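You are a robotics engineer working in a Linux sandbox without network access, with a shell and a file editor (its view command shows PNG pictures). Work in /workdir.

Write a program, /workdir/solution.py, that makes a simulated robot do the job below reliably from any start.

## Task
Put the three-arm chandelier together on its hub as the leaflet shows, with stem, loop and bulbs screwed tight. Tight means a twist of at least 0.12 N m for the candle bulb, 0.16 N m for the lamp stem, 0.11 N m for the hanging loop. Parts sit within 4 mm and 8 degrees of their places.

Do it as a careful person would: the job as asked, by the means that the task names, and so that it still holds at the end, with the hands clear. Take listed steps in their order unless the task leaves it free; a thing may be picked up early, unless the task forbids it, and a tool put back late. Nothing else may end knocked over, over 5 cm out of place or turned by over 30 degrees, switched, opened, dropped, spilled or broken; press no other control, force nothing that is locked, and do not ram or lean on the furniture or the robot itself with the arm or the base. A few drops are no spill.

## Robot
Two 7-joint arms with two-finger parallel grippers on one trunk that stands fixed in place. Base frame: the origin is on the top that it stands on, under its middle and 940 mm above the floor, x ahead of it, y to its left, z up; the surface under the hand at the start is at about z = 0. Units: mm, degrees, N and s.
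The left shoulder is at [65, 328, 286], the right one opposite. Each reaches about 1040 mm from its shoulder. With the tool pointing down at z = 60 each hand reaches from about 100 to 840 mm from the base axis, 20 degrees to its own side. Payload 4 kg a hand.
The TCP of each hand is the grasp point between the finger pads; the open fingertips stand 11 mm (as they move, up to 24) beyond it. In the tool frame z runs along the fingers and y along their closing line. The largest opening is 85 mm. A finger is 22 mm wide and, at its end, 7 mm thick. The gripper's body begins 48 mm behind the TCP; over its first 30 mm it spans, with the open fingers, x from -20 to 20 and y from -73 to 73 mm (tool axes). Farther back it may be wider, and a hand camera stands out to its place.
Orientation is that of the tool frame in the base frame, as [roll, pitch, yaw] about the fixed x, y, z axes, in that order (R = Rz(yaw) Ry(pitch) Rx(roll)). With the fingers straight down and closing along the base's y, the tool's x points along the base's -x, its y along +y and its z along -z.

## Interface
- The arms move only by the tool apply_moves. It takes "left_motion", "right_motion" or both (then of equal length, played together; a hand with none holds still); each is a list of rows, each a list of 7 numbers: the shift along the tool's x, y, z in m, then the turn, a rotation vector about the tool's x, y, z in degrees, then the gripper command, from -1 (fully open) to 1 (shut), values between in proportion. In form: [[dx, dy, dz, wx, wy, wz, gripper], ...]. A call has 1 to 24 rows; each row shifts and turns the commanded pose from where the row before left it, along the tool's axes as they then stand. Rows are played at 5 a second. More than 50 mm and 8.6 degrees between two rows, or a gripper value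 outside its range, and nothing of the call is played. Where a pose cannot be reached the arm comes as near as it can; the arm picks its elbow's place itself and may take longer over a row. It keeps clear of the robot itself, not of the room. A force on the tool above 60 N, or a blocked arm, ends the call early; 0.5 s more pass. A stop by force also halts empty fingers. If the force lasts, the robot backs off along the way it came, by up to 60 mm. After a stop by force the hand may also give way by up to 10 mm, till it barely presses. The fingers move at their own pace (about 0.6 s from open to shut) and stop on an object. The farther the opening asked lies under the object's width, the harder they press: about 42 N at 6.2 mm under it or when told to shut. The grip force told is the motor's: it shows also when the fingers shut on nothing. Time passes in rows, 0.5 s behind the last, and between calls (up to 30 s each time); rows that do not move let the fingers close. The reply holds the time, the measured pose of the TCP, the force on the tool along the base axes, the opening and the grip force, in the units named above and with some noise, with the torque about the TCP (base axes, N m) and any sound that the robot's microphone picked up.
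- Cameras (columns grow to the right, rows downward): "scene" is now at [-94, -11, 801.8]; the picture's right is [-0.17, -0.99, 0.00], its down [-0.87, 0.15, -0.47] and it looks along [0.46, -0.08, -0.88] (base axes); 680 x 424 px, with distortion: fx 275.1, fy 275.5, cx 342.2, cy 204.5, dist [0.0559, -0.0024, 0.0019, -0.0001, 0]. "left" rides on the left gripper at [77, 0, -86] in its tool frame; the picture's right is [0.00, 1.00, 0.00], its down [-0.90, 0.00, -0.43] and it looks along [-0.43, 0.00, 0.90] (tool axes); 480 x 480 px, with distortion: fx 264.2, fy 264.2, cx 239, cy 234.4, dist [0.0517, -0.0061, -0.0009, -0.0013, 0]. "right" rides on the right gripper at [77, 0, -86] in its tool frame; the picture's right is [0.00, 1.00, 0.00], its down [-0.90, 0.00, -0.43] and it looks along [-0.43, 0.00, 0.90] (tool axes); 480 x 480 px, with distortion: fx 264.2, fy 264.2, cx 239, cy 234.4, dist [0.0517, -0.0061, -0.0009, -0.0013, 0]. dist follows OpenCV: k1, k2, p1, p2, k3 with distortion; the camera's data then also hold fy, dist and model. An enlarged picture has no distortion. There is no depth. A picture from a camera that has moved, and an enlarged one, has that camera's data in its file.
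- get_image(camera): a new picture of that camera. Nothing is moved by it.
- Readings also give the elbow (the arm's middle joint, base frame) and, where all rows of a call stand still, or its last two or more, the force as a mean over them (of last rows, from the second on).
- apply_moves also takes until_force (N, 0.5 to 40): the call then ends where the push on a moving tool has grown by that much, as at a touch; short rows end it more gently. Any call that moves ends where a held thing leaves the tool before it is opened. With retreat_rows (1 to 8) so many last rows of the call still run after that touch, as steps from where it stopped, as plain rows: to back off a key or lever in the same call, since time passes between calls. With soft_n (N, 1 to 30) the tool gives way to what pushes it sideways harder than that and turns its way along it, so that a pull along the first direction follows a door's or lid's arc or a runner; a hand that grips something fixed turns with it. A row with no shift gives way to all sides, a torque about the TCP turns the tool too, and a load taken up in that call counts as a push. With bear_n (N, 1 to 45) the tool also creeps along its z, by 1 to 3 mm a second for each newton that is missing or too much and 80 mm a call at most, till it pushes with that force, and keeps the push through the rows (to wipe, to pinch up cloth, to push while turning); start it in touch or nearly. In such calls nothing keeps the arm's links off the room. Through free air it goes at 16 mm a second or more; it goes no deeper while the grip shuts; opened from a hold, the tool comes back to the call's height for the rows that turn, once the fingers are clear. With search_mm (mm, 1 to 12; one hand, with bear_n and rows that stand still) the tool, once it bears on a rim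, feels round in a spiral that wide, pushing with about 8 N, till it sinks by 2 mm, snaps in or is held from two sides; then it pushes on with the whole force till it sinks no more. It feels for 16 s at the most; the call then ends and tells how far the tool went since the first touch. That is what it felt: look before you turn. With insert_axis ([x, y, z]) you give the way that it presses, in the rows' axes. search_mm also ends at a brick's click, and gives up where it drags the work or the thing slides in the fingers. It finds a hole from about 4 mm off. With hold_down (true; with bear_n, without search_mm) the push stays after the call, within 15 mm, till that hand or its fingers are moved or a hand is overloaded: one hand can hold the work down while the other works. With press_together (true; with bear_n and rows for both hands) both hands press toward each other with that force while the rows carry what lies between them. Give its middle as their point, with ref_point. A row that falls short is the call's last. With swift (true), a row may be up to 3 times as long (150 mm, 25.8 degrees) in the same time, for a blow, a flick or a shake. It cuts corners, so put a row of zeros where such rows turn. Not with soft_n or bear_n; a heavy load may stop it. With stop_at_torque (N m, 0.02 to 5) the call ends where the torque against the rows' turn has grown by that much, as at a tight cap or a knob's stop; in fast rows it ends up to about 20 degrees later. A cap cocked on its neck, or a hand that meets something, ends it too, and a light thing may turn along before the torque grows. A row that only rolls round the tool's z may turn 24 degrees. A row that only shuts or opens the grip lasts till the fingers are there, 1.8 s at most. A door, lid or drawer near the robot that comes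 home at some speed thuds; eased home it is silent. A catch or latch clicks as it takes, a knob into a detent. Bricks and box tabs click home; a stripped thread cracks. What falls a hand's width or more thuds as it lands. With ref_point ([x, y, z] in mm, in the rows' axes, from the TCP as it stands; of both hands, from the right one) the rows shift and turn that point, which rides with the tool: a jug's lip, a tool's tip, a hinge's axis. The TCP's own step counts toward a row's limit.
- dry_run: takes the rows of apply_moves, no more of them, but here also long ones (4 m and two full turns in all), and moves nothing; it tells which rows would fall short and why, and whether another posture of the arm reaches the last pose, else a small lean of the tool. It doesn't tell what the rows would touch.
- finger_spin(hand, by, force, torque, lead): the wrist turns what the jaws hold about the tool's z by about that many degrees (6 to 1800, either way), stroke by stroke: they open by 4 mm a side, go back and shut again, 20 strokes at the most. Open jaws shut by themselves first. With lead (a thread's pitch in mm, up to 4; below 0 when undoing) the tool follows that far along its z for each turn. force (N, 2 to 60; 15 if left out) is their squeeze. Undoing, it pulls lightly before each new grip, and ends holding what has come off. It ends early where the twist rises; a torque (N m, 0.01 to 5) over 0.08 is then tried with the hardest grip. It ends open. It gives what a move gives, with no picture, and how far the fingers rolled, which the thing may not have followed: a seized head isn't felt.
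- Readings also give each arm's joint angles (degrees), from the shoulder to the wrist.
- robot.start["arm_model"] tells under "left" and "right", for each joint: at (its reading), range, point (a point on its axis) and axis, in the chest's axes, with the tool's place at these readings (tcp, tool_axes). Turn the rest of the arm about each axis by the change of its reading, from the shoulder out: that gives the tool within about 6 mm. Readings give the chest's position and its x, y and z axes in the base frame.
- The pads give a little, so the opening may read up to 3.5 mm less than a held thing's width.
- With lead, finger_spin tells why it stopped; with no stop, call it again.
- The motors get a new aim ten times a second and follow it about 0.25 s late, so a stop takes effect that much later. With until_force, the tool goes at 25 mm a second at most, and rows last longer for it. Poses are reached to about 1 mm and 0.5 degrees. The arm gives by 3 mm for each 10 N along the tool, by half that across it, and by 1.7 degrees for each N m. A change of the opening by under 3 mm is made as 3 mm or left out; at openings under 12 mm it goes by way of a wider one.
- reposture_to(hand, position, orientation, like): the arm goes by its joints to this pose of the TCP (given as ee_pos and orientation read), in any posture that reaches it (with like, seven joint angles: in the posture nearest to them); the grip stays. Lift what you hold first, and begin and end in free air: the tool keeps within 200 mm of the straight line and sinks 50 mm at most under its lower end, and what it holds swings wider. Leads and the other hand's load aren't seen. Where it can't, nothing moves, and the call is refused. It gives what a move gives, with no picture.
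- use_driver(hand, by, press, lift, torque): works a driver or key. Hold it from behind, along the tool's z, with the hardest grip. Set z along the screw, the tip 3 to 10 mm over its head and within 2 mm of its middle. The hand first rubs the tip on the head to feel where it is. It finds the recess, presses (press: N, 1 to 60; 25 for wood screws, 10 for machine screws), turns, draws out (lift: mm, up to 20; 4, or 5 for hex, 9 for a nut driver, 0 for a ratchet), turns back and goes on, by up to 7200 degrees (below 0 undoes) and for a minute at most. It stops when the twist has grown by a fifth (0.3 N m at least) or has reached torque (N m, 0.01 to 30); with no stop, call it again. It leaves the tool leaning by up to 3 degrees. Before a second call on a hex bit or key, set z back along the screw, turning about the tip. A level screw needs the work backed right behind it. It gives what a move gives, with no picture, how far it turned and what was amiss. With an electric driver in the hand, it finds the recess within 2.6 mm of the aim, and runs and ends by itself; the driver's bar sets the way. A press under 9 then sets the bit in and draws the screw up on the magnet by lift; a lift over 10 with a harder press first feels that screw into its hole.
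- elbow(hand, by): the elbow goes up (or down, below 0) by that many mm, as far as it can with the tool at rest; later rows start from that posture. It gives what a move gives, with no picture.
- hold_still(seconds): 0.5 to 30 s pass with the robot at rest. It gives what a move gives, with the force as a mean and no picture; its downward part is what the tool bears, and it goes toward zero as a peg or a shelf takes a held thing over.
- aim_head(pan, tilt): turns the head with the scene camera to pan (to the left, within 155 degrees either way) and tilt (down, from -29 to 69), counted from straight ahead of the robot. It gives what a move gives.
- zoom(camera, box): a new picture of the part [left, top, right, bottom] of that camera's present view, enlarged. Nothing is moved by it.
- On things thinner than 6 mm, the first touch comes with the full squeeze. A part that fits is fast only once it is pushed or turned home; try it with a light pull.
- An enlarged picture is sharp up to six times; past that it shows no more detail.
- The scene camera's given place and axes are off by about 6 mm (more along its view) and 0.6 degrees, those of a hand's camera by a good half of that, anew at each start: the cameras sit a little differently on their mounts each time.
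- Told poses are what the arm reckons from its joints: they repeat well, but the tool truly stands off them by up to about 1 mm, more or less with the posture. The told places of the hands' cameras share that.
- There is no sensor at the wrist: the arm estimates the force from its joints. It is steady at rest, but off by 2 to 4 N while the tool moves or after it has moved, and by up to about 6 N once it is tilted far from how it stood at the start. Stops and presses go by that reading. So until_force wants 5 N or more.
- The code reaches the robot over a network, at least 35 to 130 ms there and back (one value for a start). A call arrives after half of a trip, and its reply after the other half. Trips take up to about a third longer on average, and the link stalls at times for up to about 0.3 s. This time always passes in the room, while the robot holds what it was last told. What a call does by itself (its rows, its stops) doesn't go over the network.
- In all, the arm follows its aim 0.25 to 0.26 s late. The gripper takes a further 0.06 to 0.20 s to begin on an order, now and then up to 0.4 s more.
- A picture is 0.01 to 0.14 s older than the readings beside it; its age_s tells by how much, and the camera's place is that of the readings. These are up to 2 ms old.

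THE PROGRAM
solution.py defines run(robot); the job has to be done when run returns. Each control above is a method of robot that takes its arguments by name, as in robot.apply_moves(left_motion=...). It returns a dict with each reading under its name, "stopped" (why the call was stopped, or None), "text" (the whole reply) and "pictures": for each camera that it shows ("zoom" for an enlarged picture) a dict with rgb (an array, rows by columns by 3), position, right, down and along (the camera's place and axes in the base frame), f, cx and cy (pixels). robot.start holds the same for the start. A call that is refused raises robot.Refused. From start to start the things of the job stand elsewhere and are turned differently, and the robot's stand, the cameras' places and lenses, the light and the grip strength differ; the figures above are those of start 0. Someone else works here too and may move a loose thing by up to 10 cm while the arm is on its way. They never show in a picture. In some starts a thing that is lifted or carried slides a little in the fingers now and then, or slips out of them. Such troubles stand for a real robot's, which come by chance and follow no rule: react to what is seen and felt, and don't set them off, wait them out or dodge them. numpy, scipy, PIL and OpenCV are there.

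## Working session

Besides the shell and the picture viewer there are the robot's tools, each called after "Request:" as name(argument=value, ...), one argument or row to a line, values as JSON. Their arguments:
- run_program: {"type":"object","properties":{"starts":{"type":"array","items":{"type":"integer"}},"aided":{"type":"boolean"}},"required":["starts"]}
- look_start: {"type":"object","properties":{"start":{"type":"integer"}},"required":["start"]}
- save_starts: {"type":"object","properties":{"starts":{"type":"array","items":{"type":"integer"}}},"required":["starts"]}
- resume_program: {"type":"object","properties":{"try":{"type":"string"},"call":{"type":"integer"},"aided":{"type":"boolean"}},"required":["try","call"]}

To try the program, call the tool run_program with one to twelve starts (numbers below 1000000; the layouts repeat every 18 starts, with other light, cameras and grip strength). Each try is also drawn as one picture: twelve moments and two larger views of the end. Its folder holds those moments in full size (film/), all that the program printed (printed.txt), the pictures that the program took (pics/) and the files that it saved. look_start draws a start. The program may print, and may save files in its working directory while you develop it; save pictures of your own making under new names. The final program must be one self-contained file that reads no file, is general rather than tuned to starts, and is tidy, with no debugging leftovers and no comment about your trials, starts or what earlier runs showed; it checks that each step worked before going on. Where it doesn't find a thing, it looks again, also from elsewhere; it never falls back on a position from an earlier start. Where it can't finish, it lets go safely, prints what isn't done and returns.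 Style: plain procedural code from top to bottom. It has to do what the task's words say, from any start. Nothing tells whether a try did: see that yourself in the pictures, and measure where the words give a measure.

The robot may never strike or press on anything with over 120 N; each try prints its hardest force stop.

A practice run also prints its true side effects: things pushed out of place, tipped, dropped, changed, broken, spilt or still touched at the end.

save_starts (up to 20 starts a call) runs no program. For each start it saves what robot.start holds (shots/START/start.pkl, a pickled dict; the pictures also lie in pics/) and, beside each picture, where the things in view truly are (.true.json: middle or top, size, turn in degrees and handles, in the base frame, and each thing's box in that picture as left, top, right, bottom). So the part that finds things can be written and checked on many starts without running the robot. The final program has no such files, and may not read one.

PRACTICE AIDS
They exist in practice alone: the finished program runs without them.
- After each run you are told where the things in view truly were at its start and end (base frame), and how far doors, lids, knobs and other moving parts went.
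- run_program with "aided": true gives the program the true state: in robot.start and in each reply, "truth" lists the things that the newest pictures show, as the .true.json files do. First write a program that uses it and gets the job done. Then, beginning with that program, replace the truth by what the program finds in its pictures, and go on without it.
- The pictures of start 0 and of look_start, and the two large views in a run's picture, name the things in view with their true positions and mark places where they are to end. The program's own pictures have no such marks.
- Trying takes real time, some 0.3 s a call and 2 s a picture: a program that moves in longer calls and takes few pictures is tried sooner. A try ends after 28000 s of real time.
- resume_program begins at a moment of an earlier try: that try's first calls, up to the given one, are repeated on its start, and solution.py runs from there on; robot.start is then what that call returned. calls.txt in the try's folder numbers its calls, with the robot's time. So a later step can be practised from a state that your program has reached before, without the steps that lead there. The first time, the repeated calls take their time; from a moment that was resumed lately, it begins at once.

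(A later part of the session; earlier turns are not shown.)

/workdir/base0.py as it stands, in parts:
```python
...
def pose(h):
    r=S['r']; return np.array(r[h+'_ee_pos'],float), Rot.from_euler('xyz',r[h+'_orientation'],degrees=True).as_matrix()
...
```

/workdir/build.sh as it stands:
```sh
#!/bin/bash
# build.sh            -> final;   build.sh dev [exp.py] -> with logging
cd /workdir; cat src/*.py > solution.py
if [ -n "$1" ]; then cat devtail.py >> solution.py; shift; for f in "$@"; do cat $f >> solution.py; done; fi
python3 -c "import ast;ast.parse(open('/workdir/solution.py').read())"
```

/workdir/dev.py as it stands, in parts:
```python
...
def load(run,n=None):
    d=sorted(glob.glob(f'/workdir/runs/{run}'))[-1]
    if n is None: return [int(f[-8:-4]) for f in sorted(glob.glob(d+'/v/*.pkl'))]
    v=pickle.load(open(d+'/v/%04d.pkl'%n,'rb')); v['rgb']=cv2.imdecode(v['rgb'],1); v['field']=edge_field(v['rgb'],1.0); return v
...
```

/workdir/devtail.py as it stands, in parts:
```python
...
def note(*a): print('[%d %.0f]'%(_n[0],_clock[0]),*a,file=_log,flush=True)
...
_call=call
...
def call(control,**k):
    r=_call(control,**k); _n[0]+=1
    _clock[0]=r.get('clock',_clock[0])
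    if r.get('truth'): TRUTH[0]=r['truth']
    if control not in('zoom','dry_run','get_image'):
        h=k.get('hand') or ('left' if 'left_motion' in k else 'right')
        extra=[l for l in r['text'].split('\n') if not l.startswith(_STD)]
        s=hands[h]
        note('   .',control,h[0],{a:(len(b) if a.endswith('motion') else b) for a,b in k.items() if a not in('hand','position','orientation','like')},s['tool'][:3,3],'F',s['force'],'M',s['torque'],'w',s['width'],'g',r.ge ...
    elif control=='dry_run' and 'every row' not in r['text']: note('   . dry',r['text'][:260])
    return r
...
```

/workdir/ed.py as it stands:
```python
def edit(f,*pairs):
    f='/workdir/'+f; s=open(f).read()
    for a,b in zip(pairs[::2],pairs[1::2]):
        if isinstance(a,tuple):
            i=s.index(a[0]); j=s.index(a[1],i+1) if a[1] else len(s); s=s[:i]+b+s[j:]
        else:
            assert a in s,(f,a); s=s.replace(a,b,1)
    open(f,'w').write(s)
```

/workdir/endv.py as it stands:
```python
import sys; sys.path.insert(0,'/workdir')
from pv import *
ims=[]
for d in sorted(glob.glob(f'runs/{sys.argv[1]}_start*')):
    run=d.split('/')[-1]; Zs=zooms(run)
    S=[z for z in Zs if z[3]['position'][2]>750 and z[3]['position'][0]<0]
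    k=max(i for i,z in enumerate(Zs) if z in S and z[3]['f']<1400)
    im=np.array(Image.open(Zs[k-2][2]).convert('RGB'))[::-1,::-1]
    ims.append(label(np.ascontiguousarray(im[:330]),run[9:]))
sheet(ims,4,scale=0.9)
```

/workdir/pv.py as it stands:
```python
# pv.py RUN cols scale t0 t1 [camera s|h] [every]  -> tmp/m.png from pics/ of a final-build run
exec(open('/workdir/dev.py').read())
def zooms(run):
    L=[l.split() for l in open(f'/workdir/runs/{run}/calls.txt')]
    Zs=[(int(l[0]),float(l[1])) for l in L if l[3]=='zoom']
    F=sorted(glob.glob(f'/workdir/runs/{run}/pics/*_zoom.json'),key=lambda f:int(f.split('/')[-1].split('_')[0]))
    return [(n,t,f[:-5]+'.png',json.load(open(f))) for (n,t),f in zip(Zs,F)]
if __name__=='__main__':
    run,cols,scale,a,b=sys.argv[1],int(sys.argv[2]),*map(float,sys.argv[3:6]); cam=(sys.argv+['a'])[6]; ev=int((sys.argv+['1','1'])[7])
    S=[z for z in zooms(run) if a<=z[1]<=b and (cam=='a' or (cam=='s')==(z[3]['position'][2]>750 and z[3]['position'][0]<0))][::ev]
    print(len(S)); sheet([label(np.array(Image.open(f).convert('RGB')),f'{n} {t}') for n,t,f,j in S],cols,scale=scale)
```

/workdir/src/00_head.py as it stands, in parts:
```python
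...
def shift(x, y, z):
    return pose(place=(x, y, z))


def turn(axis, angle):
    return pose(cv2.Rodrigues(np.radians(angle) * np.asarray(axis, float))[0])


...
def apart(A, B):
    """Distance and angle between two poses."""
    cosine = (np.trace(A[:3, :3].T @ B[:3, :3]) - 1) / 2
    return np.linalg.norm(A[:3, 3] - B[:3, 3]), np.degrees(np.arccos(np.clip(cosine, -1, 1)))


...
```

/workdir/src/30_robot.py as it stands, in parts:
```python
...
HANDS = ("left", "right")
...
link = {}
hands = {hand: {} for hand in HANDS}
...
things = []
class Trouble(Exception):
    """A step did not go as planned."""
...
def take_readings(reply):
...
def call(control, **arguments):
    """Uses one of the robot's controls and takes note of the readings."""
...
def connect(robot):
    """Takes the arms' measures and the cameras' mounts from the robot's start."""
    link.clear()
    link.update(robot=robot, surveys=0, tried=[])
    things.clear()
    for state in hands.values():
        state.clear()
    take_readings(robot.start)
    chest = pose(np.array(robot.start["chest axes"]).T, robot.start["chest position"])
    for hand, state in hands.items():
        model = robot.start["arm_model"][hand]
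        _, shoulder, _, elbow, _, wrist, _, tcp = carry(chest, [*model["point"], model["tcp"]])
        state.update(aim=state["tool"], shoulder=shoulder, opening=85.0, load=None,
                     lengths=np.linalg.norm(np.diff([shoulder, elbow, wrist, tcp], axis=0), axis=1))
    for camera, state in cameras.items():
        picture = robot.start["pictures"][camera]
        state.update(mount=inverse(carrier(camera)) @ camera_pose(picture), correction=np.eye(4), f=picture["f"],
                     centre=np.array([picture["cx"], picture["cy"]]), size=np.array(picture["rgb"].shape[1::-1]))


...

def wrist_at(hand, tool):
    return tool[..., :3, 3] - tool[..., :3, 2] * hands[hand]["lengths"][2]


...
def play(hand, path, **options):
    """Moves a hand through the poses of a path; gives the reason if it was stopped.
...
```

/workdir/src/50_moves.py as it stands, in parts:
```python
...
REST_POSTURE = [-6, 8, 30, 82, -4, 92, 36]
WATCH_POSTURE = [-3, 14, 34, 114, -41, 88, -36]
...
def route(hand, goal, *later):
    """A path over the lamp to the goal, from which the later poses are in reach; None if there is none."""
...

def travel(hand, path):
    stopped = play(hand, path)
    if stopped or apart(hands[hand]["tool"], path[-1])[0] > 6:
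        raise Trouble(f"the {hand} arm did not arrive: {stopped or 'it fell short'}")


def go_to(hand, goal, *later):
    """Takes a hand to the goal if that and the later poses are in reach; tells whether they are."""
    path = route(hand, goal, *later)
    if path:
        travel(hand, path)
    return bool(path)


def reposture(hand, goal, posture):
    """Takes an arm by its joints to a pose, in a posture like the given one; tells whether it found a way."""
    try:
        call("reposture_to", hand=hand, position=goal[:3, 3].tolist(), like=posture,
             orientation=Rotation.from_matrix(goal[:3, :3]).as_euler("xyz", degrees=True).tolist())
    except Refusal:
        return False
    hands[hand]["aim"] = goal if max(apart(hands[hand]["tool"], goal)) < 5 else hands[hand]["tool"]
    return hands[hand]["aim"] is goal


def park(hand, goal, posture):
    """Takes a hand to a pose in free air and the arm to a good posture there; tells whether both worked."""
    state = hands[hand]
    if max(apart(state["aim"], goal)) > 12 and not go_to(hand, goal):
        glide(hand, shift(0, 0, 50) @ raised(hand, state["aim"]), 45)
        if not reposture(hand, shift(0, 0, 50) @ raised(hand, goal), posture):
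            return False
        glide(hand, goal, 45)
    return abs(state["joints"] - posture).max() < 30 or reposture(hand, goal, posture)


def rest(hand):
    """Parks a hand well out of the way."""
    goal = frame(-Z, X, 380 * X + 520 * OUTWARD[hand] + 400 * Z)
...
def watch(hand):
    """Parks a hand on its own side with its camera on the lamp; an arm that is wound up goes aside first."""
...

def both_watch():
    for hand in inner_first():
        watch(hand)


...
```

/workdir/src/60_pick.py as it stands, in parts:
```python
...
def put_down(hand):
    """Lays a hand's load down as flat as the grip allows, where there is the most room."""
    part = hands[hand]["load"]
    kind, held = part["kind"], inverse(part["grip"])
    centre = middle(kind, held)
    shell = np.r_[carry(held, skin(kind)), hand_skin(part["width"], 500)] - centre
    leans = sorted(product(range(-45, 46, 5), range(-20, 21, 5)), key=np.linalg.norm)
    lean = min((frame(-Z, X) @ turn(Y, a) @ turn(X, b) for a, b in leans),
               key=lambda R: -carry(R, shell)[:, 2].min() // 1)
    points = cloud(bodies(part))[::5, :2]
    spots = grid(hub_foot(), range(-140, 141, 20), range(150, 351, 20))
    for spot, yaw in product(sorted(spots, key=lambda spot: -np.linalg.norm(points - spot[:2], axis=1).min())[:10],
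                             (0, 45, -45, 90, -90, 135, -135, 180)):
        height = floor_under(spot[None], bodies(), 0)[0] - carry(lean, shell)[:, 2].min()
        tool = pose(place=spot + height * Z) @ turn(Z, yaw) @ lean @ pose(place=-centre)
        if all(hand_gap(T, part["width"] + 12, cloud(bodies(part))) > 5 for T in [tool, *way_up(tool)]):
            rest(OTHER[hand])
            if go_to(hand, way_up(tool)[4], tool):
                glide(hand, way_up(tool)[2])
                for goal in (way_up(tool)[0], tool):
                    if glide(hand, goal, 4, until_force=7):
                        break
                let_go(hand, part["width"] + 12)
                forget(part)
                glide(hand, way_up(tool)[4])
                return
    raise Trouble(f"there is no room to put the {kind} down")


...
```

```bash
cd /workdir && python3 - <<'EOF'
from ed import edit
edit('src/30_robot.py',
'''    link.clear()
    link.update(robot=robot, surveys=0, tried=[])
    things.clear()
    for state in hands.values():
        state.clear()
    take_readings(robot.start)
    chest = pose(np.array(robot.start["chest axes"]).T, robot.start["chest position"])
''','''    chest = pose(np.array(robot.start["chest axes"]).T, robot.start["chest position"])
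    link.clear()
    link.update(robot=robot, chest=chest, surveys=0, tried=[])
    things.clear()
    for state in hands.values():
        state.clear()
    take_readings(robot.start)
''',
'''shoulder=shoulder, opening=85.0, load=None,''','''model=model, shoulder=shoulder, opening=85.0, load=None,''',
'''def wrist_at(hand, tool):''','''def tool_at(hand, joints):
    """Where a tool stands at these joint angles."""
    T, model = link["chest"], hands[hand]["model"]
    for change, point, axis in zip(joints - model["at"], np.array(model["point"]), model["axis"]):
        T = T @ shift(*point) @ turn(axis, change) @ shift(*-point)
    return T @ pose(np.array(model["tool_axes"]).T, model["tcp"])


def wrist_at(hand, tool):''')
edit('src/50_moves.py',
('def travel(hand, path):','def park('),
'''def travel(hand, path):
    """Moves a hand along a path through free air; tells whether it got to the end."""
    stopped = play(hand, path)
    if stopped:
        raise Trouble(f"the {hand} arm did not arrive: {stopped}")
    return apart(hands[hand]["tool"], path[-1])[0] < 6


def go_to(hand, goal, *later):
    """Takes a hand to the goal if that and the later poses are in reach; tells whether it is there."""
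    path = route(hand, goal, *later)
    return bool(path) and travel(hand, path)


def swing(hand, goal, posture):
    """Takes an arm by its joints to a pose, in a posture like the given one; tells whether it found a way."""
    try:
        call("reposture_to", hand=hand, position=goal[:3, 3].tolist(), like=posture,
             orientation=Rotation.from_matrix(goal[:3, :3]).as_euler("xyz", degrees=True).tolist())
    except Refusal:
        return False
    hands[hand]["aim"] = goal if max(apart(hands[hand]["tool"], goal)) < 5 else hands[hand]["tool"]
    return hands[hand]["aim"] is goal


def reposture(hand, goal, posture):
    """Swings an arm to a pose and a posture; tells whether it got there.

    With a load the robot takes only short swings, so the arm may go in stages that keep near the straight way.
    """
    state = hands[hand]
    stages = [(tool_at(hand, joints), joints.tolist()) for joints in np.linspace(state["joints"], posture, 7)]
    astray = [tool[:3, 3] for tool, _ in stages] - np.linspace(state["aim"][:3, 3], goal[:3, 3], 7)
    return swing(hand, goal, posture) or (np.linalg.norm(astray, axis=1).max() < 150 and astray[:, 2].min() > -25
                                          and all(swing(hand, *stage) for stage in stages[1:-1] + [(goal, posture)]))


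''')
EOF
cat > t11.py <<'EOF'
exec(open('/workdir/dev.py').read())
import pickle
S=pickle.load(open(sorted(glob.glob('/workdir/shots/*/start.pkl'))[0],'rb'))
class R: start=S
connect(R)
np.set_printoptions(precision=0,suppress=True)
for hand in HANDS:
    print(hand,apart(tool_at(hand,hands[hand]['joints']),hands[hand]['tool']))
    for P in (REST_POSTURE,WATCH_POSTURE): print(tool_at(hand,np.array(P,float))[:3,3],tool_at(hand,np.array(P,float))[:3,2]*100)
for q in np.linspace([102.3,-18,125.2,115.3,-27.2,74.5,-56.1],WATCH_POSTURE,7): print(tool_at('right',q)[:3,3])
EOF
./build.sh && python3 t11.py
```

```text
left (np.float64(0.24343116598421594), np.float64(0.0))
[376. 517. 398.] [  -1.   -1. -100.]
[360. 291. 289.] [  0. -70. -72.]
right (np.float64(0.24272345879054005), np.float64(0.0))
[ 375. -518.  398.] [  -1.    1. -100.]
[ 360. -292.  289.] [  0.  70. -72.]
[ 356. -288.  291.]
[ 355. -293.  321.]
[ 353. -292.  335.]
[ 353. -290.  334.]
[ 355. -289.  321.]
[ 358. -289.  304.]
[ 360. -292.  289.]
```

```bash
cd /workdir && python3 - <<'EOF'
from ed import edit
edit('src/50_moves.py',
('    stages = [(tool_at','def park('),
'''    stages = [(tool_at(hand, joints), joints.tolist()) for joints in np.linspace(state["joints"], posture, 7)[1:-1]]
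    astray = [tool[:3, 3] for tool, _ in stages] - np.linspace(state["aim"][:3, 3], goal[:3, 3], 7)[1:-1]
    return swing(hand, goal, posture) or (np.linalg.norm(astray, axis=1).max() < 130 and astray[:, 2].min() > -50
                                          and all(swing(hand, *stage) for stage in [*stages, (goal, posture)]))


''')
edit('src/60_pick.py',
'''    raise Trouble(f"there is no room to put the {kind} down")''',
'''    both_watch()
    raise Trouble(f"the {hand} arm finds no place to put the {kind} down")''')
EOF
cat > exp9.py <<'EOF'

_c2=call
def call(control,**k):
    try: r=_c2(control,**k)
    except Refusal as e:
        print('REFUSED',e); raise
    if control=='reposture_to': print(control,r['clock'],hands['right']['tool'][:3,3],hands['right']['joints'],hands['right']['elbow'],[l for l in r['text'].split('\n') if not l.startswith(_STD)])
    return r
def run(robot):
    robot.start['pictures']={c:robot.get_image(camera=c)['pictures'][c] for c in cameras}
    connect(robot)
    hands['right']['opening']=0; hands['left']['opening']=24
    link['hub']=dict(kind='hub',pose=shift(357,2,64),state='fitted'); things.append(link['hub'])
    watch('right')
EOF
./build.sh dev exp9.py
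```

```text
(no output)
```

Request:
resume_program(
  try="041_start223",
  call=389,
  aided=true,
)

```text
start 223: the program ran to its end; ended at 460 s after 12 calls; force stops 0; side effects: pl cover is still touched; picture: runs/046_start223/film.png
truly, at the start (base frame, mm): lamp arm middle [323.0, 224.0, 19.0], turned -10.0 degrees; drip cup middle [219.0, -153.0, 15.0], turned 93.0 degrees; candle sleeve middle [393.0, -275.0, 32.0], turned 131.0 degrees; lamp arm middle [137.0, 365.0, 13.0], turned -63.0 degrees; drip cup middle [399.0, -143.0, 14.0], turned 97.0 degrees; candle sleeve middle [472.0, -111.0, 13.0], turned -178.0 degrees; lamp arm middle [439.0, 175.0, 19.0], turned 58.0 degrees; drip cup middle [335.0, -266.0, 15.0], turned -179.0 degrees; candle sleeve middle [556.0, -255.0, 13.0], turned -92.0 degrees; hub cover middle [201.0, 214.0, 17.0], turned 96.0 degrees; candle bulb middle [136.0, -253.0, 17.0], turned 132.0 degrees; candle bulb middle [466.0, -312.0, 26.0], turned 122.0 degrees; candle bulb middle [516.0, -123.0, 17.0], turned 152.0 degrees; lamp stem middle [349.0, -397.0, 17.0], turned -94.0 degrees; hanging loop middle [530.0, -311.0, 13.0], turned -134.0 degrees; lamp hub middle [357.0, 2.0, 73.0], turned -92.0 degrees
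truly, at the end (base frame, mm): lamp arm middle [286.0, 5.0, 100.0], turned 177.0 degrees; drip cup middle [219.0, -153.0, 15.0], turned 93.0 degrees; candle sleeve middle [393.0, -275.0, 32.0], turned 131.0 degrees; lamp arm middle [389.0, -61.0, 100.0], turned -63.0 degrees; drip cup middle [399.0, -143.0, 14.0], turned 97.0 degrees; candle sleeve middle [472.0, -111.0, 13.0], turned -178.0 degrees; lamp arm middle [395.0, 62.0, 100.0], turned 57.0 degrees; drip cup middle [335.0, -266.0, 15.0], turned -179.0 degrees; candle sleeve middle [556.0, -255.0, 13.0], turned -92.0 degrees; hub cover middle [357.0, -280.0, 281.0], turned 114.0 degrees; candle bulb middle [136.0, -253.0, 17.0], turned 132.0 degrees; candle bulb middle [466.0, -312.0, 26.0], turned 122.0 degrees; candle bulb middle [516.0, -123.0, 17.0], turned 152.0 degrees; lamp stem middle [349.0, -397.0, 17.0], turned -94.0 degrees; hanging loop middle [530.0, -311.0, 13.0], turned -134.0 degrees; lamp trim board middle [353.0, -265.0, 13.0], turned -92.0 degrees
REFUSED reposture_to was refused: it found no way there; nothing moved
reposture_to 452.7 [ 355.  -291.9  321.4] [ 82.8 -14.2 106.2 115.  -28.2  75.6 -55.1] [  61.  -429.2  695. ] []
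reposture_to 454.2 [ 353.4 -291.9  334.8] [ 66.9  -8.3  93.6 115.  -31.3  78.2 -50.1] [  49.9 -384.9  703. ] []
reposture_to 455.8 [ 353.2 -290.1  333.9] [ 46.1  -1.5  76.6 114.7 -34.7  81.7 -45.4] [  64.1 -341.   707. ] []
reposture_to 457.3 [ 355.3 -288.3  321.4] [ 29.8   3.1  61.9 114.5 -36.4  83.3 -42.9] [  88.9 -323.1  705.9] []
reposture_to 458.8 [ 357.6 -288.6  304.5] [ 13.5   8.3  47.4 114.1 -38.3  85.4 -39.9] [ 124.9 -322.   702. ] []
reposture_to 460.3 [ 357.3 -288.3  290.1] [ -3.9  13.7  33.1 114.8 -41.3  88.  -37.2] [ 162.1 -343.1  694. ] []
```

```bash
cd /workdir && for d in runs/041_*; do echo "== $d"; uniq -c $d/printed.txt | cut -c1-110; done; python3 endv.py 041
```

```text
== runs/041_start218
      1 Setback: the loop slipped out of the fingers.
      1 Setback: the sleeve has slid in the fingers.
      1 The chandelier is assembled.
== runs/041_start219
      1 Setback: the cover slipped out of the fingers.
      1 Setback: the cover has not fallen onto its seat.
      1 Setback: the stem had to be put down.
      1 Setback: the cup has slid in the fingers.
      1 The chandelier is assembled.
== runs/041_start220
      1 Setback: the arm slipped out of the fingers.
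      1 Setback: the loop has slid in the fingers.
      1 Setback: the cup does not go onto its seat.
      1 The chandelier is assembled.
== runs/041_start221
      1 Setback: the loop has slid in the fingers.
      1 Setback: the bulb is no longer where it was.
      1 The chandelier is assembled.
== runs/041_start222
      1 Setback: the cup slipped out of the fingers.
      1 The chandelier is assembled.
== runs/041_start223
      3 Setback: the right arm did not arrive: it fell short.
     14 Setback: there is no room to put the cover down.
      1 Not done, these parts are not fitted: cover, stem, loop, cup, cup, cup, sleeve, sleeve, sleeve, bulb, 
== runs/041_start225
      1 Setback: the cover has slid in the fingers.
      1 Setback: the cover slipped out of the fingers.
      1 Setback: the cover has not fallen onto its seat.
      3 Setback: the hands cannot meet at the cover.
      1 Setback: the cover had to be put down.
      1 Setback: the cover has slid in the fingers.
      1 Setback: the bulb has slid in the fingers.
      1 The chandelier is assembled.
== runs/041_start226
      1 The chandelier is assembled.
== runs/041_start228
      1 Setback: the cover slipped out of the fingers.
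      1 Setback: the loop has to be gripped in another way.
      1 Setback: the loop had to be put down.
      1 Setback: the fingers missed the cup.
      1 Setback: the sleeve has slid in the fingers.
      1 Setback: the bulb had to be put down.
      1 The chandelier is assembled.
== runs/041_start233
      1 The chandelier is assembled.
== runs/041_start234
      1 Setback: the fingers missed the arm.
      1 Setback: the arm has slid in the fingers.
      1 Setback: the fingers missed the cup.
      1 The chandelier is assembled.
== runs/041_start244
      1 Setback: the arm has slid in the fingers.
      1 Setback: the sleeve has slid in the fingers.
      1 The chandelier is assembled.
```

View /workdir/tmp/m.png

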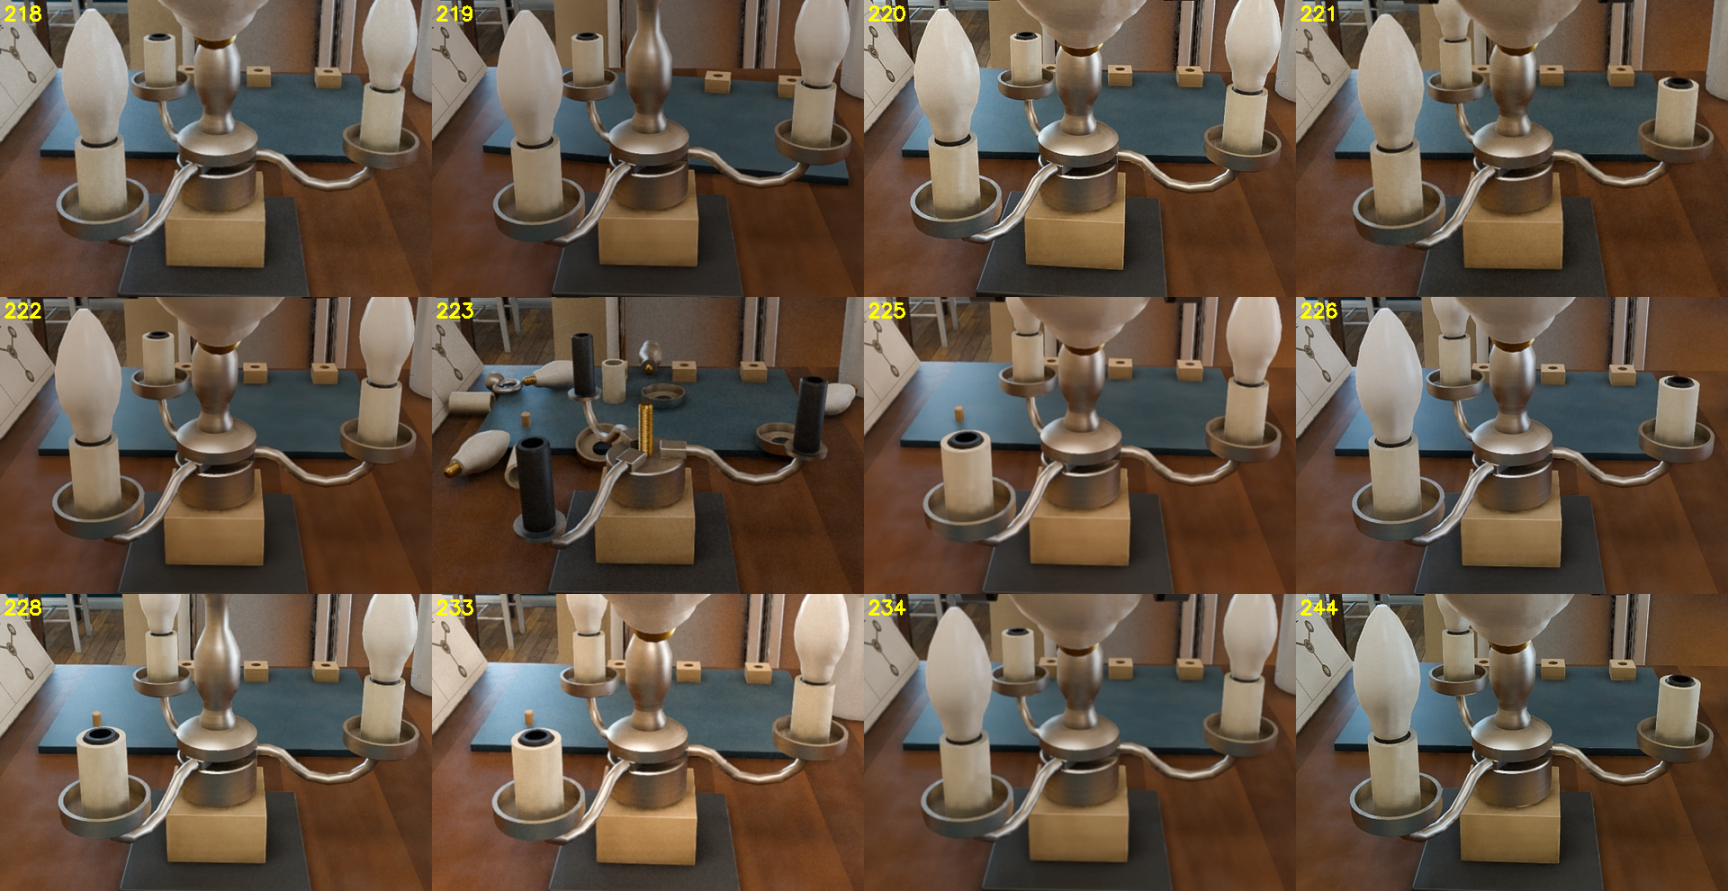

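```bash
cd /workdir && df -h . | tail -1; du -sh runs; python3 - <<'EOF'
from ed import edit
edit('devtail.py',
'''    r=_call(control,**k); _n[0]+=1''','''    try: r=_call(control,**k); _n[0]+=1
    except Refusal as e: note('   . REFUSED',e,k.get('hand'),hands[k.get('hand','left')]['joints']); raise
    except Dropped: _n[0]+=1; raise''',
"""'j7',s['joints'][6],""","""'j7',s['joints'][6],s['joints'].round().astype(int).tolist(),""")
EOF
./build.sh dev
```

```text
/dev/vda        252G   11G   71G  14% /
9.3G	runs
```

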